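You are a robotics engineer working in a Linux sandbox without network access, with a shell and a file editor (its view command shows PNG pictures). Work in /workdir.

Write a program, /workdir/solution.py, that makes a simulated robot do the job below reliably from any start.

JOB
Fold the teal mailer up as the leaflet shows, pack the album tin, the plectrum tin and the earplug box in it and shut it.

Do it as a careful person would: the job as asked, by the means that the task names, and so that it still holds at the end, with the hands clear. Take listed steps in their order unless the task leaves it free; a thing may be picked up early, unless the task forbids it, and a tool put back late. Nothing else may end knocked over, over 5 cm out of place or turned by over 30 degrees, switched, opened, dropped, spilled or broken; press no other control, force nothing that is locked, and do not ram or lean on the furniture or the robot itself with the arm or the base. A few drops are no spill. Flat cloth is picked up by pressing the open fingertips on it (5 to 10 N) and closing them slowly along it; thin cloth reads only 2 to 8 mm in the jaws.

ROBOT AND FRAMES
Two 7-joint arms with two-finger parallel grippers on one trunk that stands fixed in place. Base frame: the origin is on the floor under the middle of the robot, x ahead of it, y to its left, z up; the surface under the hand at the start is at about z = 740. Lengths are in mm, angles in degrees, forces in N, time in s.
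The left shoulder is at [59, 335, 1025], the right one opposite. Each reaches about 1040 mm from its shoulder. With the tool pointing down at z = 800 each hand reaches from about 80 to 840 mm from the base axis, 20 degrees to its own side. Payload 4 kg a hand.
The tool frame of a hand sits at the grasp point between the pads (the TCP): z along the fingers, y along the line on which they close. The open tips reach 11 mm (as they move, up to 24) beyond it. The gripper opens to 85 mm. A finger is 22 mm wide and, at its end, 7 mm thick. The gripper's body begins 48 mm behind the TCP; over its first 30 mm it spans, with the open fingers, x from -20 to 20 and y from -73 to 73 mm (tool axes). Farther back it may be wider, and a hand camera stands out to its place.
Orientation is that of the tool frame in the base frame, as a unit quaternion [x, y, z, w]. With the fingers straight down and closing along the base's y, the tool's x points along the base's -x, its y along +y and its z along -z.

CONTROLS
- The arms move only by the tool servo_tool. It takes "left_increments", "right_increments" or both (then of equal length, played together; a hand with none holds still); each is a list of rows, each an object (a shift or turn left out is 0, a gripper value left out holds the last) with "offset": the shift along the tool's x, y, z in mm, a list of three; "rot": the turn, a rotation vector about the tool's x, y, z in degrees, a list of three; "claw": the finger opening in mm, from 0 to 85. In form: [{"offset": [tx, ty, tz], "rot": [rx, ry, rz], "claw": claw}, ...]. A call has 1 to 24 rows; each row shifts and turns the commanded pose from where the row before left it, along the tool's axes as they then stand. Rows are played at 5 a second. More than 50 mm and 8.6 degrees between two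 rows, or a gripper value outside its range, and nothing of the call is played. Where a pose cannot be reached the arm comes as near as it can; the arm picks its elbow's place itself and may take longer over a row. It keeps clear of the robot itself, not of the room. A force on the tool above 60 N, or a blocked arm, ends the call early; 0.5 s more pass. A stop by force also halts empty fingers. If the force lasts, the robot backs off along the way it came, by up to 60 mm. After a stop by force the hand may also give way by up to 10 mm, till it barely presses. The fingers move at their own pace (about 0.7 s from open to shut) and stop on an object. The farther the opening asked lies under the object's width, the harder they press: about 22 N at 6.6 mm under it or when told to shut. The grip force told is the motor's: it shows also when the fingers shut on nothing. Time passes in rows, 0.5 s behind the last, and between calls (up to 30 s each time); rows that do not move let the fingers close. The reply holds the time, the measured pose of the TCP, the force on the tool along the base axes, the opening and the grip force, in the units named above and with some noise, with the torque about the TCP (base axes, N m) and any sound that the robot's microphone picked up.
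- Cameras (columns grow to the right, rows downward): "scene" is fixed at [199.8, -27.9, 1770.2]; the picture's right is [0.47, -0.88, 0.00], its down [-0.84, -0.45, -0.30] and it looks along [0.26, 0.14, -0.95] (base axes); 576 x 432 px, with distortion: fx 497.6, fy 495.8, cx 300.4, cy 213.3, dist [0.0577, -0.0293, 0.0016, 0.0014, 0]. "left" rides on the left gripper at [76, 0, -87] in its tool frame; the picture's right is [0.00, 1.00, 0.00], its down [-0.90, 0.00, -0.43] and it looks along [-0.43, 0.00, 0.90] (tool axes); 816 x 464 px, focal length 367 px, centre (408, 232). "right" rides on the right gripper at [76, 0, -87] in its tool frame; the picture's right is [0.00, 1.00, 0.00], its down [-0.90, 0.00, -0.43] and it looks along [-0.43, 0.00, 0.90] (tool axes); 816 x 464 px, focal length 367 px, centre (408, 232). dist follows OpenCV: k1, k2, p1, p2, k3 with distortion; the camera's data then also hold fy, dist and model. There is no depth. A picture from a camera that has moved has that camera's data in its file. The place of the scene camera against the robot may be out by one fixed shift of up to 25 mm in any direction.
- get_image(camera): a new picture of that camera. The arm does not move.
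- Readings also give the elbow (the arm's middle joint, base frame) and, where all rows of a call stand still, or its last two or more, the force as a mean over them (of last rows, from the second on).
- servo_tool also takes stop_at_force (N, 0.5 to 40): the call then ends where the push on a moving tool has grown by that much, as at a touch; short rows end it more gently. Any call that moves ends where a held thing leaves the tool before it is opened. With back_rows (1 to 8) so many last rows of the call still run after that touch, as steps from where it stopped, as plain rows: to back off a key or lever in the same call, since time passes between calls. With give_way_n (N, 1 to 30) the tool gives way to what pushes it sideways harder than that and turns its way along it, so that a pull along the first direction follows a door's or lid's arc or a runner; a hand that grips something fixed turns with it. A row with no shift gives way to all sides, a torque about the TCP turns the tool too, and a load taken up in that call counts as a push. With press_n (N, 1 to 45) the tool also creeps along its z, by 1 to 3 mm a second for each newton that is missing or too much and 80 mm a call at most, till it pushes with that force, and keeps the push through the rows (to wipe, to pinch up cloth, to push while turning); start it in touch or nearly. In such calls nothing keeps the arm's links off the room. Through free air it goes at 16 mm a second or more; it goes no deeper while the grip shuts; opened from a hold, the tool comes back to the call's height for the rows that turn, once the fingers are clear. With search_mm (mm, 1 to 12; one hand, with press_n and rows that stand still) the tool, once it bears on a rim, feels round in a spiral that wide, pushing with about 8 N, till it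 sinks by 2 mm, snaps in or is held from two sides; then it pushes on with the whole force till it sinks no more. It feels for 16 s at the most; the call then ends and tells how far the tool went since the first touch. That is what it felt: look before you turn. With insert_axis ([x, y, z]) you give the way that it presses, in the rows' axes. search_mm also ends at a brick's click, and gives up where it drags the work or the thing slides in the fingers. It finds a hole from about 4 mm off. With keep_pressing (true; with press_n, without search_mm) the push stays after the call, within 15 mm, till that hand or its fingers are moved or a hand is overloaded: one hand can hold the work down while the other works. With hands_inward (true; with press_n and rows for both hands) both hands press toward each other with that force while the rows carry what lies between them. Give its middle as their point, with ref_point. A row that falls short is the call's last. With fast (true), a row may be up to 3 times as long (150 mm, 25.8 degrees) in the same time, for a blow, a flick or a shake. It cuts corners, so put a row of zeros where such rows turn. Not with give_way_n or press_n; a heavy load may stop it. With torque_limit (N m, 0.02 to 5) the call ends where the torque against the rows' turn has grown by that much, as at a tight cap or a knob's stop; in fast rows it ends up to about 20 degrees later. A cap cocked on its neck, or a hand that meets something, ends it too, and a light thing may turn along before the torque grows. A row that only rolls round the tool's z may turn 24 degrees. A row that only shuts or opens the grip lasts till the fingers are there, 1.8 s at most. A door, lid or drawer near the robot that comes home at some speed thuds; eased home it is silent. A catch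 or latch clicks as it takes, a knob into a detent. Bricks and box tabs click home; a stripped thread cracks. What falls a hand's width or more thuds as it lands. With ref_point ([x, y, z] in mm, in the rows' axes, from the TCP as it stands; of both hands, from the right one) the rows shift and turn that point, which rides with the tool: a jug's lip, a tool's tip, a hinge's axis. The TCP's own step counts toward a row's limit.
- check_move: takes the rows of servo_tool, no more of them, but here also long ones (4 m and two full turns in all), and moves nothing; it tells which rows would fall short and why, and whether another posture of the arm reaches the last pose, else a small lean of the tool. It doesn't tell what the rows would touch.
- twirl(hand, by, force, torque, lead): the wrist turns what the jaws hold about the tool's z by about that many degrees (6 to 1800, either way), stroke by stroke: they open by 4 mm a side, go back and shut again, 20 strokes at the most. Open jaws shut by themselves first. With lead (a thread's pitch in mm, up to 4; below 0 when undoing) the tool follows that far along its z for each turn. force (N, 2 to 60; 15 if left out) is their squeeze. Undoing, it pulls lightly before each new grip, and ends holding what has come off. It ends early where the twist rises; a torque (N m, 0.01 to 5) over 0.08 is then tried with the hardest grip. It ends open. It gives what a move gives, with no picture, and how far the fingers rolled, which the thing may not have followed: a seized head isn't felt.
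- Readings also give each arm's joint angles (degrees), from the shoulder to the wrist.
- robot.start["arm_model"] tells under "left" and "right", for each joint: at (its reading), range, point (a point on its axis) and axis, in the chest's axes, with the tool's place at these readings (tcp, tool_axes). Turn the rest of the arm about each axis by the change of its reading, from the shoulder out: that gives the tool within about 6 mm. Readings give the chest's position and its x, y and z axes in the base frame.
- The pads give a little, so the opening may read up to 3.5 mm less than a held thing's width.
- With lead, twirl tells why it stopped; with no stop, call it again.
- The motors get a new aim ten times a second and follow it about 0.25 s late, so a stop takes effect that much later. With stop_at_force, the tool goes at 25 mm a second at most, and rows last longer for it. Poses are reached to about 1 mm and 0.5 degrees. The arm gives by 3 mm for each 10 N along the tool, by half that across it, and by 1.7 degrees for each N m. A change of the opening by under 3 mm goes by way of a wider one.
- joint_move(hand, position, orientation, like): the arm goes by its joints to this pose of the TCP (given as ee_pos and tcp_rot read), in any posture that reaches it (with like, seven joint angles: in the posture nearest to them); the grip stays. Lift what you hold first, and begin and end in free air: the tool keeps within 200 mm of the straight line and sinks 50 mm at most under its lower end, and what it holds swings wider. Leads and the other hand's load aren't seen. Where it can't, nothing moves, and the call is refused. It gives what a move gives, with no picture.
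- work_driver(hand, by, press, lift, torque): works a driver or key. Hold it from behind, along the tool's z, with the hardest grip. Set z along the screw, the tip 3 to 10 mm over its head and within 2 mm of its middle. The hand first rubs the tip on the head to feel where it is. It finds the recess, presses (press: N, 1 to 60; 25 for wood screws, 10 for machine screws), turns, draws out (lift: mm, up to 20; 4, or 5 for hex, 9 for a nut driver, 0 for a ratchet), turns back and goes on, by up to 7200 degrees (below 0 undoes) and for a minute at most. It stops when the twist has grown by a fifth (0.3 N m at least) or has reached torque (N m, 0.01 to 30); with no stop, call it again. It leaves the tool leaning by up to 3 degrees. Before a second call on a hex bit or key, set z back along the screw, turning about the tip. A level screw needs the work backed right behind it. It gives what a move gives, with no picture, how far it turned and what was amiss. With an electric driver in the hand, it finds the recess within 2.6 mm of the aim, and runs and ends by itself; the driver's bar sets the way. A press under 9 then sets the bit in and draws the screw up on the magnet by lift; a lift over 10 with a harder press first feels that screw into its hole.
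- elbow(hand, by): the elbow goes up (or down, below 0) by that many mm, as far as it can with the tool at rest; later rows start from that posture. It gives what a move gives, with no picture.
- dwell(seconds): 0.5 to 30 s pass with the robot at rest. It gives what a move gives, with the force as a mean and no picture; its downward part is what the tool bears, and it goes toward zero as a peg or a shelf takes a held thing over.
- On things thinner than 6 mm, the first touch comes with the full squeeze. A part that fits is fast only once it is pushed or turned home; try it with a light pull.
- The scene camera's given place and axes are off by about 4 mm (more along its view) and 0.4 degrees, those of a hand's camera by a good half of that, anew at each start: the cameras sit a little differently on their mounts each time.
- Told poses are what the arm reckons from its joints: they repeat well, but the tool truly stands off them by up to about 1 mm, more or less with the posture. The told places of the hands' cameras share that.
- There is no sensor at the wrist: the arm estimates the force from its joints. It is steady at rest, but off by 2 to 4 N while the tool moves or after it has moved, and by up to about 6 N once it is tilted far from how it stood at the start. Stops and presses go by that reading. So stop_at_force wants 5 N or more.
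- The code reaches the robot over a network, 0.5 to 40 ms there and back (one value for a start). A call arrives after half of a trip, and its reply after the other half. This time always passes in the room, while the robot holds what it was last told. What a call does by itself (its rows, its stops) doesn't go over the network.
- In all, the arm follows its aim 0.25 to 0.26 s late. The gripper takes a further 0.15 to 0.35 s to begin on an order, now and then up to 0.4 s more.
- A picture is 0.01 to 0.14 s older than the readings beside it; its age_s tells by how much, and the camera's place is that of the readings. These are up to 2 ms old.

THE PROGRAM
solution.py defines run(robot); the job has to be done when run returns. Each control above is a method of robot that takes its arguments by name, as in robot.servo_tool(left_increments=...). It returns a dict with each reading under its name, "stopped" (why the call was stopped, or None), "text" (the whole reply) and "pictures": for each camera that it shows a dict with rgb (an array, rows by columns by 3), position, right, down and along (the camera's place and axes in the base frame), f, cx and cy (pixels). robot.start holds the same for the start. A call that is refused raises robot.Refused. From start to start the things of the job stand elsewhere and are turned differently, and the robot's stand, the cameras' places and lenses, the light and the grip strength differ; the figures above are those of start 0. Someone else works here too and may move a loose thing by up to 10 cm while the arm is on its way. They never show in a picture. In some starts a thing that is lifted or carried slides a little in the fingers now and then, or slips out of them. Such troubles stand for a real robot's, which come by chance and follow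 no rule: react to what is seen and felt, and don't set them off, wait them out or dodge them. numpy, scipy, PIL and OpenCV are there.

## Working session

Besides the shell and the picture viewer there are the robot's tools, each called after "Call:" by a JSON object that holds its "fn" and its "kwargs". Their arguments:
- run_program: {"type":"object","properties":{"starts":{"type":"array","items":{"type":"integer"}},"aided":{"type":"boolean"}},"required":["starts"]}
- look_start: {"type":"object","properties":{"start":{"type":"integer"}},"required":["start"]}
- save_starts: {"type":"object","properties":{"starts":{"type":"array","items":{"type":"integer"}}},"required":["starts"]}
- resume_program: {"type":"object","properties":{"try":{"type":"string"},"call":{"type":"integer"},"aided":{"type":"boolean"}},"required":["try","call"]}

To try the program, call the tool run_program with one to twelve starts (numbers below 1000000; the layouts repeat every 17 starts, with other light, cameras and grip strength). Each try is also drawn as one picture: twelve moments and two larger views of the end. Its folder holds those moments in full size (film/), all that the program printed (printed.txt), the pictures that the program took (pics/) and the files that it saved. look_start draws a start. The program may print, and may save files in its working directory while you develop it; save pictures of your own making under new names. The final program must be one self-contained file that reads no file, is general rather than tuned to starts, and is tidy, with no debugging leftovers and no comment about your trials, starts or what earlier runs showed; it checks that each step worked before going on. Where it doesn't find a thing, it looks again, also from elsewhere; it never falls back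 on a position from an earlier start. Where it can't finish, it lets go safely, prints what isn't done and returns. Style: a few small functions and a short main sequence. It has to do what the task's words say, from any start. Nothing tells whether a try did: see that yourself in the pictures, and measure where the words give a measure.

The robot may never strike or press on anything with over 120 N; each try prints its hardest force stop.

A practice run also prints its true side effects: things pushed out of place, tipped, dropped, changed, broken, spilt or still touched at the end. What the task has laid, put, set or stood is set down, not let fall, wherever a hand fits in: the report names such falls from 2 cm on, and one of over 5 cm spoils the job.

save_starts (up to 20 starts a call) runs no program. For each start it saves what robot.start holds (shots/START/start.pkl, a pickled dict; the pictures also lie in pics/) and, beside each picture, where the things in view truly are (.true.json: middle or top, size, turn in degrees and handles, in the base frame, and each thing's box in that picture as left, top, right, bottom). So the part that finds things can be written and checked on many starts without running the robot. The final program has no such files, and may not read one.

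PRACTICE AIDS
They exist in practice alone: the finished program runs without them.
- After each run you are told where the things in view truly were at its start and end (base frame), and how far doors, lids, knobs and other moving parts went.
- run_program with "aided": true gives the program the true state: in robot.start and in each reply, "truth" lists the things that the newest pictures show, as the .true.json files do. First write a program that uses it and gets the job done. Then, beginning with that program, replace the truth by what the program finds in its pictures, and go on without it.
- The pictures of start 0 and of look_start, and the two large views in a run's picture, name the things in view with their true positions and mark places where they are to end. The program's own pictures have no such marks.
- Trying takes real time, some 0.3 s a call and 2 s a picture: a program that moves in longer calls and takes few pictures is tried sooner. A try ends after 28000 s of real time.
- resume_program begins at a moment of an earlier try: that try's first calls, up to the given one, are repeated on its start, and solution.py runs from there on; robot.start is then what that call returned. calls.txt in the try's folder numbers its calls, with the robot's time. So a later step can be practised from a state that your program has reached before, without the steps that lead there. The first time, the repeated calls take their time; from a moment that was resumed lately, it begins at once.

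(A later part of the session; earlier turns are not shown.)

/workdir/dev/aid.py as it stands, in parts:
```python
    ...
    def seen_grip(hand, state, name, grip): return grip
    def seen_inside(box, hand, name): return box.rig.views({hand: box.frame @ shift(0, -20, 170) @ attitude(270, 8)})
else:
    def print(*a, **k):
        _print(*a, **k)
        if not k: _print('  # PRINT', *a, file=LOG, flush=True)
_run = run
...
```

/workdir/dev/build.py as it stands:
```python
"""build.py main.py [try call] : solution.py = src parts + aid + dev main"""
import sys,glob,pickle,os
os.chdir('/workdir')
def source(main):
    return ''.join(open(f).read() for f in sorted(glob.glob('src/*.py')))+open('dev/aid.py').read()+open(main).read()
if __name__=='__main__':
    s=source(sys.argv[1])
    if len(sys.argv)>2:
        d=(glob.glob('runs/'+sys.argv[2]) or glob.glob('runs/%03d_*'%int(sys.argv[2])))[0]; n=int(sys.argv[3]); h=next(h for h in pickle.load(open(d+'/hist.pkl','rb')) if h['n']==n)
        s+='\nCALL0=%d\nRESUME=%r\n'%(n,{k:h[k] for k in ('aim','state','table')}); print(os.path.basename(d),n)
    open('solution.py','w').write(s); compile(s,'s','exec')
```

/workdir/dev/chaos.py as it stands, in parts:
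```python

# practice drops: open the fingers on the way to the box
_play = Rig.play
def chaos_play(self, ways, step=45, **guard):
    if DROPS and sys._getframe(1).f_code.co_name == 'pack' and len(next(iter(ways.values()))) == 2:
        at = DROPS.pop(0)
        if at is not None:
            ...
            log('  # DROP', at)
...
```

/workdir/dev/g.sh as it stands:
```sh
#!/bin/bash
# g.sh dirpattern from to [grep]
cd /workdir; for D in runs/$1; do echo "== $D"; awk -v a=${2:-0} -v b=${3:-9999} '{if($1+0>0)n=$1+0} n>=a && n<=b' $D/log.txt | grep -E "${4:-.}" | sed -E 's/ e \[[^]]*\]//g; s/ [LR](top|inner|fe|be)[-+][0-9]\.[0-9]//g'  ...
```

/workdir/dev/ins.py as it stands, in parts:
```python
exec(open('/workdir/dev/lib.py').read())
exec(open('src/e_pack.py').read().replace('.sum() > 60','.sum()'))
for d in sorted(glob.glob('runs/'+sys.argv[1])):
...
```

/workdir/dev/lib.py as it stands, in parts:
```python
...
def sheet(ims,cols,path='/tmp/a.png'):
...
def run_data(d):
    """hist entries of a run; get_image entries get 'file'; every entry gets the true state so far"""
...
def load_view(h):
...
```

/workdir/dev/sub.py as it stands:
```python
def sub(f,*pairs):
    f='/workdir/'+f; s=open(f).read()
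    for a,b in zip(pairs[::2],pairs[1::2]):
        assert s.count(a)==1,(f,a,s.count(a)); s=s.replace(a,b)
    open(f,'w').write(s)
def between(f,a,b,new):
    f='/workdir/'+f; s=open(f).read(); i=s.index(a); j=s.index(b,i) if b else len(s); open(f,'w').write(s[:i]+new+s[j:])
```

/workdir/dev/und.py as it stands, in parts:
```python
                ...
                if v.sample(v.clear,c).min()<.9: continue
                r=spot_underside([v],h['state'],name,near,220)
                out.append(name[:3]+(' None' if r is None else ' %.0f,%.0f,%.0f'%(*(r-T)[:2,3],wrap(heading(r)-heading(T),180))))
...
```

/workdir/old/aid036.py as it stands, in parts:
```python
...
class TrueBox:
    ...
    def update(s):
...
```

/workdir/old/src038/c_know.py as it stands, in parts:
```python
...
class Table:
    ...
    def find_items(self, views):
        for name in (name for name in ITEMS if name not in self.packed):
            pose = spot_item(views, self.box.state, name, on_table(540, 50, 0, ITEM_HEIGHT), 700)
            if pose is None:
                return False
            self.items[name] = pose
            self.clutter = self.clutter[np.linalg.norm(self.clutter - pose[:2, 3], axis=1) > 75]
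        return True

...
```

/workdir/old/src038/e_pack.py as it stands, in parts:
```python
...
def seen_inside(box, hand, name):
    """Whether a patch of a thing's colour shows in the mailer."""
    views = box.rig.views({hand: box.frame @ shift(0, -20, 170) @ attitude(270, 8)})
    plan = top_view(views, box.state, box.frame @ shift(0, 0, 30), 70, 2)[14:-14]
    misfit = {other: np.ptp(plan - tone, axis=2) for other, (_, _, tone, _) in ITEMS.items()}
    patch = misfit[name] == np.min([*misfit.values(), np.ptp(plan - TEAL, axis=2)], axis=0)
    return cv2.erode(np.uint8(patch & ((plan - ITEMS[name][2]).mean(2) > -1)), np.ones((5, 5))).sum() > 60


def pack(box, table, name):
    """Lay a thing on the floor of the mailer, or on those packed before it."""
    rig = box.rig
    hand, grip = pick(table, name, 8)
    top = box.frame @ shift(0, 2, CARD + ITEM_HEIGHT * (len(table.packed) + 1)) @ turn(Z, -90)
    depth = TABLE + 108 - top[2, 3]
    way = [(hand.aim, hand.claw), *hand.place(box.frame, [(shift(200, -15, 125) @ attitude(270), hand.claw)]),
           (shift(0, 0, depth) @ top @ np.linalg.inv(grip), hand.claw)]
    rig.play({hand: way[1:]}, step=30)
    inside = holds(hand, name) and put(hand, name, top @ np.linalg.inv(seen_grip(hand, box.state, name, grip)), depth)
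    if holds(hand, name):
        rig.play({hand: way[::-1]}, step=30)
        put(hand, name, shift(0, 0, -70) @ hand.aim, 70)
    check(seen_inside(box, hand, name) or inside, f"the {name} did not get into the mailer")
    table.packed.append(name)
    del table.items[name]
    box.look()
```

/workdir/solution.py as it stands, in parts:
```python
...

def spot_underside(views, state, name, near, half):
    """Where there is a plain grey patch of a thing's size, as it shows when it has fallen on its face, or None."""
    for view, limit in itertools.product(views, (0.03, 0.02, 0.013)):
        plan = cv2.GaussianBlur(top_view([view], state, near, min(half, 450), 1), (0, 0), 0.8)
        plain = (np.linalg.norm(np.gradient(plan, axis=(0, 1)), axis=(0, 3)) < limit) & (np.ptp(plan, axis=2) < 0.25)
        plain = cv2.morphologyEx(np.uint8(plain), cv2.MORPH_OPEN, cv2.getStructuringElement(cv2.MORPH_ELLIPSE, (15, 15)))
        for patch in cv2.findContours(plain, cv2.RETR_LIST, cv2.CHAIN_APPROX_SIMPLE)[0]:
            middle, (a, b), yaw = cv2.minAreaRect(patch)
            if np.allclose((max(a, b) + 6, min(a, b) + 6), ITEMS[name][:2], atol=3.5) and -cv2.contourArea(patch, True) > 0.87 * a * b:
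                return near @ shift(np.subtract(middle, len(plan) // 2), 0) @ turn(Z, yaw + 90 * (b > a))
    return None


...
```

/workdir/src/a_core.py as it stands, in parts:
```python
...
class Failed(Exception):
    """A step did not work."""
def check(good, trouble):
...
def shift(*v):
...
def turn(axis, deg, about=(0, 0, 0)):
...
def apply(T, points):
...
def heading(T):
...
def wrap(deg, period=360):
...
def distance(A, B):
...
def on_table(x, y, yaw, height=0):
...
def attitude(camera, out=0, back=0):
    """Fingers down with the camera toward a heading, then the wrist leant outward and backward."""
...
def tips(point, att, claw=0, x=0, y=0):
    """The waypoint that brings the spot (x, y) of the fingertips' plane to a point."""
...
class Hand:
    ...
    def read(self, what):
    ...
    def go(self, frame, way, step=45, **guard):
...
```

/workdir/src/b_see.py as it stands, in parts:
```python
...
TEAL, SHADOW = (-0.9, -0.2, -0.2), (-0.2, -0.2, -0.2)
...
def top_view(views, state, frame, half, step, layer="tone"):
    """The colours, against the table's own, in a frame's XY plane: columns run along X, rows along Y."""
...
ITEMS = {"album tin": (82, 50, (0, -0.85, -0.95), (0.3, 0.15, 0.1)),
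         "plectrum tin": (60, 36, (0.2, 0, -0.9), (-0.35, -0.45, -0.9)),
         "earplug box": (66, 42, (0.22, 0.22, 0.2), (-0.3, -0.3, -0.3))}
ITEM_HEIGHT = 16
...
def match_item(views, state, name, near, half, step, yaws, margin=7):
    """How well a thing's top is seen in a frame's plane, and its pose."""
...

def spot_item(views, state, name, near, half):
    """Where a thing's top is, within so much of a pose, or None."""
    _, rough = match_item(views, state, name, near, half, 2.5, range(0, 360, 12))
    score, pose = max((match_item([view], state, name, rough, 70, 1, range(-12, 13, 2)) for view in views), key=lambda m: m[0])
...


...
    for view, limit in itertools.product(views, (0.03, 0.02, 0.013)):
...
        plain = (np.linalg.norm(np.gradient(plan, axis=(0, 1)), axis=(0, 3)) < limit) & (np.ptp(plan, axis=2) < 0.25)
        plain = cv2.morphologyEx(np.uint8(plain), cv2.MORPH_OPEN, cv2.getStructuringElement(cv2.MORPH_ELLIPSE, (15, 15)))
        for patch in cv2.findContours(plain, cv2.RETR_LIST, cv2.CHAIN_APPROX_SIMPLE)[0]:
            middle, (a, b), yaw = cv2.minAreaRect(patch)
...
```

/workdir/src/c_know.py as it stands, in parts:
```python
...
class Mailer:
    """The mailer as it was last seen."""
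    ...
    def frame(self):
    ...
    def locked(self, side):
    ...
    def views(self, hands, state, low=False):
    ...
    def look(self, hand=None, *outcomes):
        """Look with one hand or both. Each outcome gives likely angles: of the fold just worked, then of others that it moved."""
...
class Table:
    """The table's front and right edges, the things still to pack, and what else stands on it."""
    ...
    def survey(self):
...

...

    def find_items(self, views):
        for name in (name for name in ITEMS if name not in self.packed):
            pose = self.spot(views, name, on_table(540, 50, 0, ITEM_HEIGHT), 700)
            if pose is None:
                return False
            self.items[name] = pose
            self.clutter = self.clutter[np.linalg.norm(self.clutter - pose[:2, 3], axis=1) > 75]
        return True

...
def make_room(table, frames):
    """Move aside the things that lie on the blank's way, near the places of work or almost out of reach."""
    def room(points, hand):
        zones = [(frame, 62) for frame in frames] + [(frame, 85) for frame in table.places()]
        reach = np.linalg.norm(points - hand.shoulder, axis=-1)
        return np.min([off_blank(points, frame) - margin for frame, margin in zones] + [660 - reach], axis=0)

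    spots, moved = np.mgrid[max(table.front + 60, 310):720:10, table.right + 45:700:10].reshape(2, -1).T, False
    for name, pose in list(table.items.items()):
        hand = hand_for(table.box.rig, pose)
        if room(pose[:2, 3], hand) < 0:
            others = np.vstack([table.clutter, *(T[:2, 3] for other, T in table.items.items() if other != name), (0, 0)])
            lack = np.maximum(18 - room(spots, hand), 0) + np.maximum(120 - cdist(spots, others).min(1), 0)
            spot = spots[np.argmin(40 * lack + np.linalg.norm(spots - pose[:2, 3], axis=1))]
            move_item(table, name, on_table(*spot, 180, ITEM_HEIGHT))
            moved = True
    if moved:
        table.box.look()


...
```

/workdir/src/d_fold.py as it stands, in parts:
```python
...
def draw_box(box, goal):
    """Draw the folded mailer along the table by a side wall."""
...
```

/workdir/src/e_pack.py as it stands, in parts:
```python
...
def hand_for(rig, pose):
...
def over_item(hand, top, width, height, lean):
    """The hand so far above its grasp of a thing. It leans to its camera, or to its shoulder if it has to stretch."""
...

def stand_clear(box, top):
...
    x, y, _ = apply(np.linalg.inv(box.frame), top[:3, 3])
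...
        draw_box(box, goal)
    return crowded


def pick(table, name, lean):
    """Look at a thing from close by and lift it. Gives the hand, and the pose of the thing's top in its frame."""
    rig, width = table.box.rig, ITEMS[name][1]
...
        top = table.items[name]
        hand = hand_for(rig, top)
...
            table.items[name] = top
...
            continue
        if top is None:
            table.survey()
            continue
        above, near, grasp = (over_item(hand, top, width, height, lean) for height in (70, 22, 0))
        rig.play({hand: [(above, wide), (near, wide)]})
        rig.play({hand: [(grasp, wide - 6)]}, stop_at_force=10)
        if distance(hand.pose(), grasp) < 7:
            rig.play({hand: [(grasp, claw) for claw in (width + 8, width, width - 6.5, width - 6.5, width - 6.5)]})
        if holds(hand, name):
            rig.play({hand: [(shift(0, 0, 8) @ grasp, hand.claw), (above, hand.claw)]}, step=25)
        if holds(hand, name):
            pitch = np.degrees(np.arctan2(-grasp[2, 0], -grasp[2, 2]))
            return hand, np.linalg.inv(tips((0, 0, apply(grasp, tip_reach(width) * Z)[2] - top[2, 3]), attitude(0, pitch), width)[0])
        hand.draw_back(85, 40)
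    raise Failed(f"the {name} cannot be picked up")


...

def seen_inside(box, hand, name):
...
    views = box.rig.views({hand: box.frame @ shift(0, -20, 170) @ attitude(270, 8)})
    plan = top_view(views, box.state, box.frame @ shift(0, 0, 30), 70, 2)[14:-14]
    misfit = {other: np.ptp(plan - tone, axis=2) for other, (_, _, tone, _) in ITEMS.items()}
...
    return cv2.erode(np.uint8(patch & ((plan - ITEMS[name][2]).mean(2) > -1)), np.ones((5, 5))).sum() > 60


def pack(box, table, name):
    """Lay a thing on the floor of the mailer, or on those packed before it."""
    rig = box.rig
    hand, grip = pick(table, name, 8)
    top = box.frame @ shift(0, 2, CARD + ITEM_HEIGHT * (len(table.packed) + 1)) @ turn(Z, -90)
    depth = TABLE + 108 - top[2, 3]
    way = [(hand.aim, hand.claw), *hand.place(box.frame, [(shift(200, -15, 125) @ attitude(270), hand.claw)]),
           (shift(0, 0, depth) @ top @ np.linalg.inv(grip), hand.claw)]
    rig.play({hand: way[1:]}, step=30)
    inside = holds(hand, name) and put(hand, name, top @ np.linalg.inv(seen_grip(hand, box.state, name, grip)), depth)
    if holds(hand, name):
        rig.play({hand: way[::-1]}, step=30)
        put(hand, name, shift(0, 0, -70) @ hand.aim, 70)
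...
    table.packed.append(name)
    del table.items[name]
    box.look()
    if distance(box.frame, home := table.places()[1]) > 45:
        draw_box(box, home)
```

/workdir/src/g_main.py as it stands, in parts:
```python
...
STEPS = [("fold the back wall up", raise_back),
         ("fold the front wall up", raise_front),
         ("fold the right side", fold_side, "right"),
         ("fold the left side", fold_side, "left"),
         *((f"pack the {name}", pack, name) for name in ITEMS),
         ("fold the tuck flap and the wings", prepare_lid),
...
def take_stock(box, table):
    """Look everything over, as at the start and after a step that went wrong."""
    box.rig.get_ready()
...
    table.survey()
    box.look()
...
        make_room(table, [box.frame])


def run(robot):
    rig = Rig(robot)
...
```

```bash
cd /workdir && cat > /tmp/e.py <<'E'
exec(open('dev/sub.py').read())
between('src/b_see.py','def spot_underside(',None,'''def spot_item(views, state, name, near, half):
    """Where a thing's top is, within so much of a pose, or None."""
    _, rough = match_item(views, state, name, near, half, 2.5, range(0, 360, 12))
    score, pose = max((match_item([view], state, name, rough, 70, 1, range(-12, 13, 2)) for view in views), key=lambda m: m[0])
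    return pose if score > 0.6 else None


def undersides(views, state, name, near, half):
    """The poses of plain grey patches of a thing's size. So it shows when it has fallen on its face."""
    for view, limit in itertools.product(views, (0.03, 0.02, 0.013)):
        plan = cv2.GaussianBlur(top_view([view], state, near, half, 1), (0, 0), 0.8)
        plain = (np.linalg.norm(np.gradient(plan, axis=(0, 1)), axis=(0, 3)) < limit) & (np.ptp(plan, axis=2) < 0.25)
        plain = cv2.morphologyEx(np.uint8(plain), cv2.MORPH_OPEN, cv2.getStructuringElement(cv2.MORPH_ELLIPSE, (15, 15)))
        for patch in cv2.findContours(plain, cv2.RETR_LIST, cv2.CHAIN_APPROX_SIMPLE)[0]:
            middle, (a, b), yaw = cv2.minAreaRect(patch)
            filled = -cv2.contourArea(patch, oriented=True) > 0.87 * a * b
            if filled and np.allclose((max(a, b) + 6, min(a, b) + 6), ITEMS[name][:2], atol=4.5):
                yield near @ shift(np.subtract(middle, half), 0) @ turn(Z, yaw + 90 * (b > a))
''')
sub('src/c_know.py','''    def find_items(self, views):
''','''    def spot(self, views, name, near, half):
        """Where a thing lies, face up or else face down, or None."""
        fallen = (pose for pose in undersides(views, self.box.state, name, near, half)
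                  if self.front < pose[0, 3] < self.front + 470 and pose[1, 3] > self.right)
        top = spot_item(views, self.box.state, name, near, half)
        return next(fallen, None) if top is None else top

    def find_items(self, views):
''','pose = spot_item(views, self.box.state, name, on_table(540','pose = self.spot(views, name, on_table(540')
between('src/e_pack.py','def stand_clear(','        above, near, grasp','''def stand_clear(box, top):
    """Draw the folded mailer away from a thing that lies too near it to be picked up. Tells whether it did."""
    x, y, _ = apply(np.linalg.inv(box.frame), top[:3, 3])
    goal = on_table(box["x"], np.clip(top[1, 3] + 215 * np.sign(x), -130, 230), -90)
    if crowded := box.locked("left") and abs(x) < 190 and -170 < y < 230 and distance(box.frame, goal) > 20:
        draw_box(box, goal)
    return crowded


def pick(table, name, lean):
    """Look at a thing from close by and lift it. Gives the hand, and the pose of the thing's top in its frame."""
    rig, width = table.box.rig, ITEMS[name][1]
    wide = width + 26
    for aside in (0, 0, 40, -40, 0):
        top = table.items[name]
        hand = hand_for(rig, top)
        top = table.spot(rig.views({hand: over_item(hand, top @ shift(0, aside, 0), width, 170, 0)}), name, top, 220)
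        if top is not None:
            table.items[name] = top
        if stand_clear(table.box, table.items[name]):
            continue
        if top is None:
            table.survey()
            continue
''')
sub('src/e_pack.py','''    check(seen_inside(box, hand, name) or inside, f"the {name} did not get into the mailer")
''','''    if not (seen_inside(box, hand, name) or inside):
        table.items[name] = box.frame @ shift(170 * hand.sign, -20, ITEM_HEIGHT) @ turn(Z, -90)
        raise Failed(f"the {name} was lost on the way to the mailer")
''',
'''    """Whether a patch of a thing's colour shows in the mailer."""''','''    """Whether a patch of a thing's colour, or of the grey of its underside, shows in the mailer."""''',
'''    patch = misfit[name] == np.min([*misfit.values(), np.ptp(plan - TEAL, axis=2)], axis=0)
''','''    patch = np.minimum(misfit[name], np.ptp(plan, axis=2)) <= np.min([*misfit.values(), np.ptp(plan - TEAL, axis=2)], axis=0)
''')
between('src/g_main.py','    table.survey()','def run','''    if box.locked("left"):
        return box.look()
    table.survey()
    box.look()
    if box["back"] > 18:
        make_room(table, [box.frame])


''')
E
python3 /tmp/e.py; cat dev/ins.py; python3 dev/ins.py '03[78]_*' | tail -30
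```

```text
exec(open('/workdir/dev/lib.py').read())
exec(open('src/e_pack.py').read().replace('.sum() > 60','.sum()'))
for d in sorted(glob.glob('runs/'+sys.argv[1])):
    H=run_data(d[5:]); out=[]
    for h in H:
        if 'file' in h and h['where'][0]=='seen_inside':
            class R: views=lambda p:[load_view(h)]
            box=Mailer(R); box.state=h['state']; o=''
            for name in ITEMS:
                p=apply(np.linalg.inv(box.frame),h['items'][name][:3,3]) if name in h['items'] else (0,0); ins=abs(p[0])<70 and abs(p[1])<50
                o+='%s%d '%(name[0].upper() if ins else name[0],seen_inside(box,0,name))
            out.append(o)
    print(d[9:],*out,sep='| ')
start1| A235 p10 e10 | A19 P321 e8 | A7 P7 E395 
start11| A166 p0 e8 | A69 P426 e4 | A96 P347 e0 
start14| a0 p0 e0 | a0 p0 e0 | A197 p0 e5 | A186 p0 e2 | A13 P397 e0 | A13 P13 E507 
start16| A165 p8 e13 | A6 P399 e6 | A14 P14 E668 
start5| A152 p0 e5 | A159 p0 e1 | A0 P393 e0 | A13 P13 E227 
start9| A138 p6 e6 | A14 P401 e14 | A6 P399 e6 | A6 P6 E635 
start0| A193 p5 e5 | A6 P221 e4 | A65 P65 E518 
start10| A151 p6 e16 | A9 P400 e6 | A0 P0 E558 
start12| A165 p6 e7 | A12 P402 e12 | A16 P15 E633 
start13| A173 p0 e1 | A6 P395 e0 | A12 P12 E687 
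start14| A172 p0 e1 | A0 P401 e0 | A16 P16 E423 
start15| A233 p1 e10 | A188 p0 e9 
start2| A184 p0 e1 | A4 P376 e0 | A8 P7 E634 
start3| A170 p10 e11 | A10 P389 e10 | A8 P8 E620 
start4| A188 p2 e9 | A11 P398 e0 | A13 P13 E542 
start6| A161 p0 e5 | A26 P394 e0 | A11 P11 E637 
start7| A143 p7 e8 | A39 P313 e11 | A90 P90 E607 
start8| A197 p8 e8 | A0 P406 e0 | A6 P6 E643 
```

```bash
cd /workdir && cat > /tmp/e.py <<'E'
exec(open('dev/sub.py').read())
between('src/e_pack.py','def seen_inside(','def pack(','''def seen_inside(table, hand, name):
    """Whether a patch of a thing's colour, or of the grey of its underside, shows in the mailer."""
    def misfit(*tones):
        return np.min([np.ptp(plan - tone, axis=2) for tone in tones], axis=0)

    box, colour = table.box, ITEMS[name][2]
    views = box.rig.views({hand: box.frame @ shift(0, -20, 170) @ attitude(270, 8)})
    plan = top_view(views, box.state, box.frame @ shift(0, 0, 30), 70, 2)[14:-14]
    patch = misfit(colour, SHADOW) < misfit(TEAL, *(ITEMS[other][2] for other in table.packed))
    return cv2.erode(np.uint8(patch & ((plan - colour).mean(2) > -1)), np.ones((5, 5))).sum() > 60


''')
sub('src/e_pack.py','seen_inside(box, hand, name) or','seen_inside(table, hand, name) or')
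sub('dev/ins.py','seen_inside(box,0,name))','seen_inside(type("T",(),dict(box=box,packed=list(ITEMS)[:list(ITEMS).index(name)])),0,name))')
sub('dev/aid.py','def seen_inside(box, hand, name): return box.rig.views({hand: box.frame','def seen_inside(table, hand, name): return table.box.rig.views({hand: table.box.frame')
E
python3 /tmp/e.py; python3 dev/ins.py '03[789]_*' | tr '\n' ' '; sed -i 's/^DROPS = .*/DROPS = [112, None, 105, 97, 90, 80, 118, 100, 92, 85]/' dev/m5.py; python3 dev/build.py dev/m5.py 038_start15 208
```

```text
start1| A735 p10 e10 | A554 P378 e8 | A749 P658 E395  start11| A738 p6 e8 | A744 P426 e4 | A741 P372 e0  start14| a0 p0 e0 | a0 p0 e0 | A754 p5 e5 | A761 p2 e2 | A546 P397 e0 | A747 P711 E507  start16| A721 p18 e13 | A501 P399 e6 | A748 P693 E668  start5| A704 p5 e5 | A696 p1 e1 | A529 P393 e0 | A747 P519 E227  start9| A691 p11 e6 | A411 P401 e14 | A413 P399 e6 | A761 P690 E635  start0| A691 p5 e5 | A451 P342 e4 | A766 P702 E518  start10| A739 p16 e16 | A504 P400 e6 | A696 P674 E558  start12| A758 p7 e7 | A661 P402 e12 | A841 P673 E633  start13| A699 p2 e1 | A465 P395 e0 | A791 P710 E687  start14| A731 p1 e1 | A495 P401 e0 | A695 P692 E423  start15| A784 p11 e10 | A779 p10 e9  start2| A716 p1 e1 | A525 P376 e0 | A759 P699 E634  start3| A702 p15 e11 | A404 P389 e10 | A740 P647 E620  start4| A739 p10 e9 | A549 P398 e0 | A722 P682 E542  start6| A710 p5 e5 | A634 P394 e0 | A892 P705 E637  start7| A699 p8 e8 | A597 P376 e11 | A801 P707 E607  start8| A728 p15 e8 | A435 P406 e0 | A710 P702 E643  start15| a0 p0 e0 | a0 p0 e0 | a1 p1 e1  038_start15 208
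```

Call:
{"fn": "resume_program", "kwargs": {"try": "038_start15", "call": 208, "aided": true}}

```text
start 15: the program ran to its end; ended at 958 s after 199 calls; force stops 0; side effects: plectrum tin was dropped, not set down; plectrum tin was let fall 9 cm into its place; picture: runs/041_start15/film.png
truly, at the start (base frame, mm): teal mailer middle [357.0, 23.0, 741.0], turned -118.0 degrees; album tin middle [610.0, 171.0, 748.0], turned -84.0 degrees; teal mailer inside top [361.0, 21.0, 743.0], turned -118.0 degrees; plectrum tin middle [311.0, 308.0, 748.0], turned 51.0 degrees; earplug box middle [395.0, -360.0, 748.0], turned 48.0 degrees; teal mailer left inner wall middle [450.0, 196.0, 741.0], turned to 0.0 degrees (shut 90.0, open 0.0); teal mailer right lid wing middle [467.0, -147.0, 741.0], turned to 0.0 degrees (shut 90.0, open 0.0); teal mailer left wall top middle [432.0, 162.0, 741.0], turned to 0.0 degrees (shut 90.0, open 0.0); teal mailer tuck flap middle [588.0, -100.0, 741.0], turned to -0.0 degrees (shut 90.0, open 0.0); teal mailer lid middle [514.0, -60.0, 741.0], turned to -0.0 degrees (shut 90.0, open 0.0); teal mailer right back ear middle [386.0, -110.0, 741.0], turned to 0.0 degrees (shut 90.0, open 0.0); teal mailer left outer wall middle [413.0, 128.0, 741.0], turned to -0.0 degrees (shut 90.0, open 0.0); teal mailer back wall middle [437.0, -19.0, 741.0], turned to -0.0 degrees (shut 90.0, open 0.0); teal mailer left back ear middle [484.0, 73.0, 741.0], turned to 0.0 degrees (shut 90.0, open 0.0); teal mailer left front ear middle [329.0, 156.0, 741.0], turned to -0.0 degrees (shut 90.0, open 0.0); teal mailer left lid wing middle [560.0, 26.0, 741.0], turned to 0.0 degrees (shut 90.0, open 0.0)
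truly, at the end (base frame, mm): teal mailer middle [480.0, -43.0, 741.0], turned -90.0 degrees; album tin middle [481.0, -42.0, 751.0], turned 178.0 degrees; teal mailer inside top [484.0, -43.0, 743.0], turned -90.0 degrees; plectrum tin middle [474.0, 140.0, 758.0], turned -9.0 degrees; earplug box middle [390.0, -380.0, 748.0], turned 179.0 degrees; teal mailer tuck flap middle [572.0, -43.0, 943.0], turned to 0.9 degrees (shut 90.0, open 0.0); teal mailer right lid wing middle [548.0, -142.0, 862.0], turned to -1.0 degrees (shut 90.0, open 0.0); teal mailer left lid wing middle [548.0, 55.0, 862.0], turned to 0.0 degrees (shut 90.0, open 0.0); teal mailer right wall top middle [479.0, -123.0, 813.0], turned to 88.5 degrees (shut 90.0, open 0.0); teal mailer lid middle [548.0, -43.0, 863.0], turned to -18.2 degrees (shut 90.0, open 0.0); teal mailer left wall top middle [480.0, 37.0, 813.0], turned to 90.1 degrees (shut 90.0, open 0.0); teal mailer right front ear middle [447.0, -123.0, 777.0], turned to 89.5 degrees (shut 90.0, open 0.0); teal mailer right outer wall middle [479.0, -127.0, 777.0], turned to 89.6 degrees (shut 90.0, open 0.0); teal mailer right inner wall middle [479.0, -119.0, 778.0], turned to 90.9 degrees (shut 90.0, open 0.0); teal mailer front wall middle [423.0, -43.0, 777.0], turned to 86.1 degrees (shut 90.0, open 0.0); teal mailer left front ear middle [448.0, 37.0, 777.0], turned to 89.5 degrees (shut 90.0, open 0.0)
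truly, parts that move: teal mailer left inner wall turns from 90 (shut) to 0 (open) degrees: 0 at the start, 0 to 89.4 on the way, 89.3 at the end; teal mailer right lid wing turns from 90 (shut) to 0 (open) degrees: 0 at the start, -1 to 0 on the way, -1 at the end; teal mailer left wall top turns from 90 (shut) to 0 (open) degrees: 0 at the start, 0 to 91.1 on the way, 90.1 at the end; teal mailer tuck flap turns from 90 (shut) to 0 (open) degrees: -0 at the start, -0 to 1 on the way, 0.9 at the end; teal mailer lid turns from 90 (shut) to 0 (open) degrees: -0 at the start, -18.2 to -0 on the way, -18.2 at the end; teal mailer right back ear turns from 90 (shut) to 0 (open) degrees: 0 at the start, 0 to 89.5 on the way, 89.5 at the end; teal mailer left outer wall turns from 90 (shut) to 0 (open) degrees: -0 at the start, -0 to 90 on the way, 89.6 at the end; teal mailer back wall turns from 90 (shut) to 0 (open) degrees: -0 at the start, -0 to 91 on the way, 91 at the end
Could not pack the album tin: the album tin was lost on the way to the mailer.
Could not pack the plectrum tin: the plectrum tin was lost on the way to the mailer.
Could not pack the plectrum tin: not everything was found on the table.
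Could not pack the plectrum tin: not everything was found on the table.
Could not pack the plectrum tin: not everything was found on the table.
Could not pack the plectrum tin: not everything was found on the table.
Could not pack the plectrum tin: not everything was found on the table.
Could not pack the plectrum tin: not everything was found on the table.
Not done: pack the plectrum tin, pack the earplug box, fold the tuck flap and the wings, shut the lid.
```

```bash
cd /workdir && W=170 dev/g.sh 041_start15 0 300 'PRINT|DROP|spot_item|seen_grip|!|draw_box.*BOX|(alb|ple) \[' | head -36; cat > /tmp/v.py <<'E'
exec(open('dev/lib.py').read())
H=run_data('041_start15')
S=[h for h in H if 'file' in h and h['where'][0] in ('pick','seen_inside')][1:10]
sheet([cv2.resize(cv2.imread(h['file']),None,fx=.55,fy=.55) for h in S],3)
E
python3 /tmp/v.py
```

```text
== runs/041_start15
209 485s pick L [-271.2 174.3 183.8] w 85.2 F [-0.1 0.3 -0.8] BOX [479.0 3.2 -91.6 0.0] Ltop=91 lid=-18 Lwall=90 Linner=89 Rtop=89 Lfe=90 Rfe=90 back=91 alb [660.0 269.0 
  # spot_item album tin first 0.87 best 0.88 [661.0 271.0] err [1.0 2.0 0.0]
214 494s pick L [-272.2 174.6 72.7] w 43.2 F [0.0 0.0 0.0] alb [655.0 268.0 8.0] !stopped in row 4 (left hand): the held thing left the tool; the commanded pose is now th
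215 494s pick L [-272.2 174.5 72.7] w 43.2 F [-0.1 0.1 0.2] R [267.8 -117.7 282.8] w 85.2 F [-1.5 3.6 -1.1] !stopped in row 1 (left hand): the held thing left the tool; t
  # spot_item album tin first 0.80 best 0.89 [656.5 268.5] err [1.5 0.5 -0.0]
223 507s pick L [-270.6 170.0 74.1] w 50.1 F [0.3 1.3 -0.4] alb [656.0 269.0 78.0]
  # DROP 112
224 510s pack L [1.2 1.7 100.6] w 69.3 F [0.2 0.2 -0.6] front=86 Rinner=91 Rwall=90 alb [474.0 117.0 8.0] !heard: thud
  # PRINT Could not pack the album tin: the album tin was lost on the way to the mailer.
  # spot_item album tin first 0.75 best 0.79 [475.2 117.4] err [1.2 0.4 -0.7]
241 544s draw_box R [80.2 -19.0 47.6] w 9.6 F [-0.7 -1.0 -1.1] BOX [479.2 -97.6 -90.2 0.0]
  # spot_item album tin first 0.87 best 0.89 [474.2 117.3] err [0.2 0.3 1.3]
251 565s pick L [-215.7 -6.1 73.6] w 50.4 F [0.2 1.3 -1.3] alb [474.0 118.0 78.0]
252 567s pack L [-0.6 2.8 95.3] w 50.4 F [0.4 1.3 -0.3] alb [483.0 -97.0 100.0]
  # seen_grip album tin first 0.29 best 0.78 [482.9 -97.2] err [-0.1 -0.2 1.4] -1.7 8.0
255 572s put L [-0.8 2.0 6.5] w 50.4 F [-0.0 0.9 2.4] alb [482.0 -97.0 11.0]
266 592s draw_box L [-80.3 -19.0 48.2] w 9.6 F [-0.1 1.0 1.6] BOX [478.8 0.4 -90.3 0.0] alb [480.0 1.0 11.0]
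  # spot_item plectrum tin first 0.84 best 0.84 [310.7 306.9] err [-0.3 -1.1 1.0]
276 613s pick L [-305.1 -169.1 72.5] w 36.0 F [0.1 0.8 -1.0] ple [312.0 308.0 78.0]
  # DROP 105
277 616s pack L [8.9 2.3 97.6] w 55.2 F [0.2 0.5 -0.9] ple [474.0 140.0 18.0]
  # PRINT Could not pack the plectrum tin: the plectrum tin was lost on the way to the mailer.
  # spot_item plectrum tin first 0.31 best 0.28 [514.0 0.5] err [40.0 -139.5 82.4]
294 649s draw_box R [80.1 -19.6 47.7] w 9.6 F [-0.4 0.4 -0.9] BOX [479.3 -43.4 -90.2 0.0] alb [481.0 -42.0 11.0]
  # spot_item plectrum tin first 0.30 best 0.28 [476.2 120.4] err [2.2 -19.6 0.4]
```

View /tmp/a.png

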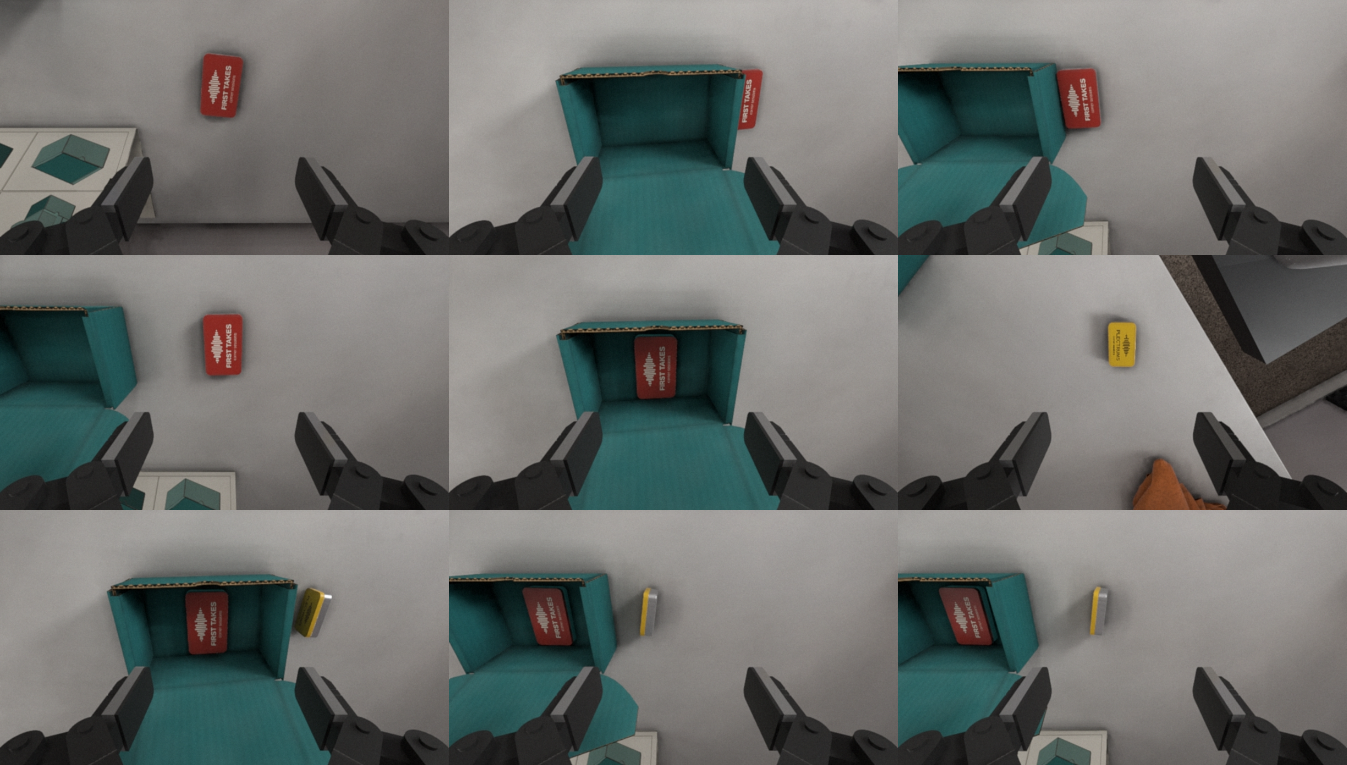

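```bash
cd /workdir && cat > /tmp/e.py <<'E'
exec(open('dev/sub.py').read())
between('src/b_see.py','def undersides(',None,'''def patches(views, state, near, half):
    """The pose and size of a box round each plain grey patch, and how full it is: below 0 for an island in a patch."""
    for view, limit in itertools.product(views, (0.03, 0.02, 0.013)):
        plan = cv2.GaussianBlur(top_view([view], state, near, half, 1), (0, 0), 0.8)
        plain = (np.linalg.norm(np.gradient(plan, axis=(0, 1)), axis=(0, 3)) < limit) & (np.ptp(plan, axis=2) < 0.25)
        plain = cv2.morphologyEx(np.uint8(plain), cv2.MORPH_OPEN, cv2.getStructuringElement(cv2.MORPH_ELLIPSE, (15, 15)))
        for outline in cv2.findContours(plain, cv2.RETR_LIST, cv2.CHAIN_APPROX_SIMPLE)[0]:
            middle, (a, b), yaw = cv2.minAreaRect(outline)
            pose = near @ shift(np.subtract(middle, half), 0) @ turn(Z, yaw + 90 * (b > a))
            yield pose, max(a, b) + 6, min(a, b) + 6, -cv2.contourArea(outline, oriented=True) / (a * b + 1)
''')
between('src/c_know.py','    def spot(self','    def find_items','''    def bears(self, pose):
        return self.front + 20 < pose[0, 3] < self.front + 470 and pose[1, 3] > self.right + 20

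    def spot(self, views, name, near, half):
        """Where a thing lies, face up or else with its plain underside up, or None."""
        undersides = (pose for pose, *size, full in patches(views, self.box.state, near, half)
                      if full > 0.87 and np.allclose(size, ITEMS[name][:2], atol=4.5) and self.bears(pose))
        top = spot_item(views, self.box.state, name, near, half)
        return next(undersides, None) if top is None else top

    def others(self, name):
        return np.vstack([self.clutter, *(pose[:2, 3] for other, pose in self.items.items() if other != name), (0, 0)])

    def stray(self, views, name):
        """Something near a missing thing's place that may be that thing standing on its edge, or None."""
        islands = (pose for pose, length, width, full in patches(views, self.box.state, self.items[name], 200)
                   if full < -0.5 and 40 < length < 140 and width > 22 and self.bears(pose))
        return next((pose for pose in islands if cdist([pose[:2, 3]], self.others(name)).min() > 80), None)

''')
sub('src/c_know.py','''            others = np.vstack([table.clutter, *(T[:2, 3] for other, T in table.items.items() if other != name), (0, 0)])
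''','','cdist(spots, others)','cdist(spots, table.others(name))')
between('src/e_pack.py','def pick(','        above, near, grasp','''def tip_over(hand, pose):
    """Brush across a thing that stands on its edge, above the height of one that lies flat."""
    frame = pose @ turn(Z, 90 if abs(heading(pose)) > 90 else -90)
    hand.go(frame, [tips((x, 0, z), attitude(270)) for x, z in ((-45, 100), (-45, 12), (50, 12), (50, 100))], step=15)


def close_in(table, name):
    """Look at a thing from close by, and see to it that it lies flat and free. Gives the hand that is above it."""
    rig = table.box.rig
    for aside in (0, 0, 30, -30, 60, -60):
        near = table.items[name]
        hand = hand_for(rig, near)
        views = rig.views({hand: over_item(hand, near @ shift(0, aside, 0), 50, 170, 0)})
        top = table.spot(views, name, near, 220)
        seen = table.stray(views, name) if top is None else top
        table.items[name] = near if seen is None else seen
        if stand_clear(table.box, table.items[name]):
            continue
        if top is not None:
            return hand
        if seen is None:
            table.survey()
        elif distance(seen, near) < 25:
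            tip_over(hand, seen)
    raise Failed(f"the {name} cannot be made out")


def pick(table, name, lean):
    """Lift a thing. Gives the hand, and the pose of the thing's top in its frame."""
    rig, width = table.box.rig, ITEMS[name][1]
    for _ in range(4):
        hand = close_in(table, name)
        top, wide = table.items[name], width + 26
''')
E
python3 /tmp/e.py; cat > /tmp/v.py <<'E'
exec(open('dev/lib.py').read())
for d in ['041_start15','040_start8']+[x[5:] for x in sorted(glob.glob('runs/038_*'))]:
  H=run_data(d); H[-1].update(state=H[-2]['state'],table=H[-2]['table']); out=[]
  for h in [h for h in H if 'file' in h and h['where'][0] in ('pick',)][:9]:
    box=Mailer(None); box.state=h['state']; t=Table(box); vars(t).update(pickle.loads(h['table'])); v=load_view(h)
    name=min(t.items,key=lambda n:np.linalg.norm(t.items[n][:2,3]-h['reply'][h['camera']+'_ee_pos'][:2])); T=h['items'][name]
    c=[(pose,l,w) for pose,l,w,full in patches([v],box.state,t.items[name],200) if full<-.5 and 40<l<140 and w>22 and t.bears(pose) and cdist([pose[:2,3]],t.others(name)).min()>80]
    out.append('%s %s%s'%(name[0],'-' if not c else 'd%.0f y%.0f'%(np.linalg.norm((c[0][0]-T)[:2,3]),wrap(heading(c[0][0])-heading(T),180)),''.join(' FALSE%s %.0fx%.0f'%(p[:2,3].round(),l,w) for p,l,w in c if distance(p,T)>45)))
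  print(d,*out,sep=' | ')
E
python3 /tmp/v.py
```

```text
041_start15 | a d2 y-4 | a d4 y-7 | a - | a d5 y4 | p d9 y-3 | p - | p - | p - | p -
040_start8 | a d11 y-5 | p d11 y-1 | e d4 y-24
038_start0 | p - | e d4 y47 | e - | a d6 y1 | p d4 y7 | e -
038_start10 | a d10 y4 | e d5 y10 | a d11 y1 | p d11 y-5 | e -
038_start12 | a d5 y-11 | a d6 y-0 | p d3 y3 | e d7 y-6
038_start13 | p - | e d3 y-2 | a d11 y-1 | p d9 y1 | e -
038_start14 | e d3 y-7 | a - | a - | p d4 y-5 | e - | e -
038_start15 | a d12 y9 | e d4 y0 | a d2 y4 | p d8 y-4 FALSE[452. 250.] 41x31 | p - | p - | p d170 y-13 FALSE[506. 308.] 41x41 | p - | p d89 y43 FALSE[518. 228.] 59x42
038_start2 | p d8 y1 | a d10 y0 | p d7 y9 | e -
038_start3 | p - | e d113 y-88 FALSE[ 506. -195.] 55x28 | a d12 y2 | p d4 y-75 | e d5 y19 FALSE[ 409. -212.] 53x27
038_start4 | a d172 y71 FALSE[658. 330.] 49x33 | p d12 y14 | a d6 y-1 | a d8 y4 | p d2 y41 | e d3 y5
038_start6 | a d3 y1 | p d2 y1 FALSE[516. 137.] 108x54 | e d3 y0 | a d4 y2 | p d2 y2 | e d3 y0
038_start7 | a - | e d6 y2 FALSE[ 459. -189.] 98x28 FALSE[ 460. -189.] 101x29 | a d16 y0 | p d8 y89 | e d4 y-1
038_start8 | a d10 y-7 | p d10 y-90 | e d4 y-25 | a d10 y2 | p d6 y11 | e d5 y19
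```

```bash
cd /workdir && cat > /tmp/v2.py <<'E'
exec(open('dev/lib.py').read())
ims=[]
for d,ks in (('041_start15',(5,6)),('038_start0',(0,5)),('038_start3',(1,)),('038_start6',(1,)),('038_start13',(0,4))):
  H=run_data(d); H[-1].update(state=H[-2]['state'],table=H[-2]['table']); P=[h for h in H if 'file' in h and h['where'][0] in ('pick',)]
  for k in ks:
    h=P[k]; box=Mailer(None); box.state=h['state']; t=Table(box); vars(t).update(pickle.loads(h['table'])); v=load_view(h)
    name=min(t.items,key=lambda n:np.linalg.norm(t.items[n][:2,3]-h['reply'][h['camera']+'_ee_pos'][:2])); T=h['items'][name]
    plan = cv2.GaussianBlur(top_view([v], box.state, t.items[name], 200, 1), (0, 0), 0.8)
    plain = (np.linalg.norm(np.gradient(plan, axis=(0, 1)), axis=(0, 3)) < .03) & (np.ptp(plan, axis=2) < 0.25)
    plain = cv2.morphologyEx(np.uint8(plain), cv2.MORPH_OPEN, cv2.getStructuringElement(cv2.MORPH_ELLIPSE, (15, 15)))
    im=np.uint8(np.clip(np.exp(plan)*150,0,255))[...,::-1].copy(); im[plain==0,2]=255; ims.append(cv2.resize(im,(320,320)))
    print(d,name,[(round(distance(p,T)),round(l),round(w),round(f,2),t.bears(p),round(cdist([p[:2,3]],t.others(name)).min())) for p,l,w,f in patches([v],box.state,t.items[name],200) if f<0 and distance(p,T)<50])
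sheet(ims,4)
E
python3 /tmp/v2.py
```

```text
041_start15 plectrum tin [(39, 7, 7, -0.67, np.True_, 381)]
041_start15 plectrum tin [(19, 117, 75, -0.46, np.True_, 406), (47, 7, 7, -0.67, np.True_, 368)]
038_start0 plectrum tin [(45, 7, 7, -0.67, np.True_, 207), (49, 7, 7, -0.67, np.True_, 243)]
038_start0 earplug box []
038_start3 earplug box [(10, 100, 82, -0.78, np.True_, 260), (11, 126, 92, -0.68, np.True_, 262)]
038_start6 plectrum tin [(8, 88, 66, -0.87, np.True_, 313), (8, 97, 78, -0.8, np.True_, 310)]
038_start13 plectrum tin []
038_start13 earplug box []
```

View /tmp/a.png

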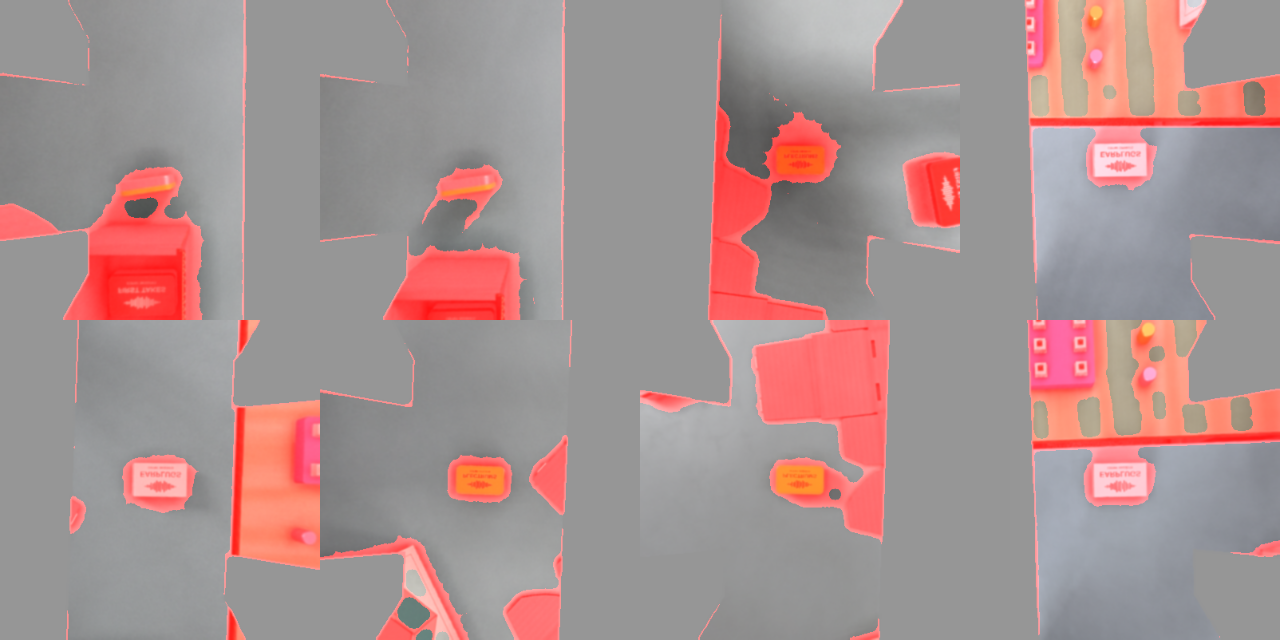

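```bash
cd /workdir && cat > /tmp/e.py <<'E'
exec(open('dev/sub.py').read())
sub('src/b_see.py','(0.03, 0.02, 0.013)','(0.1, 0.06, 0.03, 0.02)',
'''            yield pose, max(a, b) + 6, min(a, b) + 6, -cv2.contourArea(outline, oriented=True) / (a * b + 1)
''','''            red, green, _ = cv2.getRectSubPix(plan, (1, 1), middle)[0, 0]
            if green < red + 0.25:
                yield pose, max(a, b) + 6, min(a, b) + 6, -cv2.contourArea(outline, oriented=True) / (a * b + 1)
''')
E
python3 /tmp/e.py; python3 /tmp/v.py; sed -i "s/r=spot_underside(\[v\],h\['state'\],name,near,220)/r=next((p for p,*s,f in patches([v],h['state'],near,220) if f>.87 and np.allclose(s,ITEMS[name][:2],atol=4.5)),None)/" dev/und.py; python3 dev/und.py
```

```text
041_start15 | a d4 y3 | a d4 y3 | a - | a d3 y5 | p d6 y-2 | p d2 y9 | p d1 y4 | p d1 y3 | p d1 y3
040_start8 | a d12 y1 | p d2 y-4 | e d3 y-1
038_start0 | p d4 y0 | e d5 y-0 | e d7 y-1 | a d9 y0 | p d8 y0 | e d4 y1
038_start10 | a d7 y-0 | e d3 y1 | a d7 y1 | p d5 y-2 | e d2 y-0
038_start12 | a d2 y-2 | a d3 y1 | p d2 y4 | e d5 y-1
038_start13 | p d7 y1 | e d2 y-2 | a d8 y-1 | p d3 y4 | e d3 y1
038_start14 | e d4 y-2 | a - | a d9 y0 | p d4 y0 | e d6 y2 | e d14 y-0
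038_start15 | a d7 y-0 | e d5 y-3 | a d4 y3 | p d3 y-4 | p - | p - | p - | p - | p -
038_start2 | p d3 y1 | a d5 y0 | p d4 y1 | e -
038_start3 | p d8 y0 | e d114 y-88 FALSE[ 505. -194.] 47x24 FALSE[ 505. -195.] 50x27 FALSE[ 506. -195.] 55x28 | a d9 y0 | p d0 y15 | e d3 y-0
038_start4 | a d5 y-1 | p d8 y0 | a d6 y0 | a d3 y7 | p d1 y3 | e d5 y1
038_start6 | a d2 y-0 | p d2 y-2 | e d4 y0 | a d1 y1 | p d0 y1 | e d6 y0
038_start7 | a d19 y1 | e d7 y-1 | a d19 y-0 | p d15 y21 | e d5 y-0
038_start8 | a d12 y1 | p d2 y-1 | e d3 y-1 | a d9 y0 | p d4 y0 | e d4 y1
t1 27 m alb 2,1,0 | t1 29 m alb 1,-3,0 | t1 58 m ear 2,-0,1 | t1 60 m ear 0,0,1 | t1 64 s alb -0,-2,-0 | t1 65 s ear -0,0,1 | t1 68 s ear 0,0,-0 | t1 70 s alb 2,-1,0 | t1 73 s alb 1,-3,-0 | t1 74 s alb None ear 0,0,1 | 12 27 m alb -1,-2,0 | 12 29 m alb -1,-2,0 | 12 43 m alb 2,-2,0 ple 0,-1,1 | 12 45 m ple -1,-1,1 | 12 59 m ear 0,0,-0 | 12 61 m ear 0,1,0 | 12 65 s alb 0,-2,0 | 12 66 s ear -1,1,1 | 12 68 s ple 0,-0,1 | 12 69 s ear 0,1,0 | 12 71 s alb 1,-1,0 | 12 74 s alb -0,-2,-0 | 12 75 s ear -0,1,-0 | 14 27 m alb 0,0,-1 | 14 29 m alb 0,0,0 | 14 65 m ear 3,-1,0 | 14 67 m ear -1,2,-0 | 14 71 s alb 1,-2,-1 ear -1,2,1 | 14 72 s ear -1,1,0 | 14 78 s ear -1,2,0 | 14 80 s ear 0,2,0 | 14 81 s ear -2,1,0 | t3 32 m alb -0,-1,0 | t3 34 m alb 0,-1,2 | t3 48 m alb 0,1,-0 ple 0,1,0 | t3 50 m ple -0,-1,-0 | t3 64 m ear 2,-1,0 | t3 66 m ear -2,0,0 | t3 70 s alb -2,-2,1 ple -1,-1,0 | t3 71 s ear -0,0,0 | t3 76 s ple -2,0,2 | t3 77 s ear -1,0,0 | t3 79 s alb -1,-1,0 ple -1,-1,-0 | t3 80 s ple 1,-2,0 ear -0,0,0 | t8 58 m ear 1,-0,0 | t8 60 m ear -0,-0,-0 | t8 68 s ear 1,1,0 | t8 71 s ear -0,-1,0 | t8 74 s ear -22,-142,4 | 
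```

```bash
cd /workdir && dev/g.sh 041_start15 277 284 | cut -c1-100; cat dev/chaos.py > dev/m5.py; cat >> dev/m5.py <<'E'
DROPS = [96, 88, 104, 97, 90, 82, 75]
def main(robot):
    STEPS[:] = STEPS[5:]; _run(robot)
E
python3 dev/build.py dev/m5.py 041_start15 281
```

```text
== runs/041_start15
277 616s pack L [8.9 2.3 97.6] w 55.2 F [0.2 0.5 -0.9] ple [474.0 140.0 18.0]
278 618s seen_inside L [-2.4 -19.4 159.1] w 85.2 F [0.3 0.0 -0.3]
  # PRINT Could not pack the plectrum tin: the plectrum tin was lost on the way to the mailer.
280 620s draw_back L [10.6 -19.1 248.4] w 85.2 F [0.1 0.1 -1.2]
281 621s let_go L [-50.5 -19.3 289.2] w 85.2 F [-0.1 1.6 0.2]
  # met 0.89 place [479.6 2.0 -90.5] front:86 back:92 err [0.9 1.0 -0.3]
041_start15 281
```

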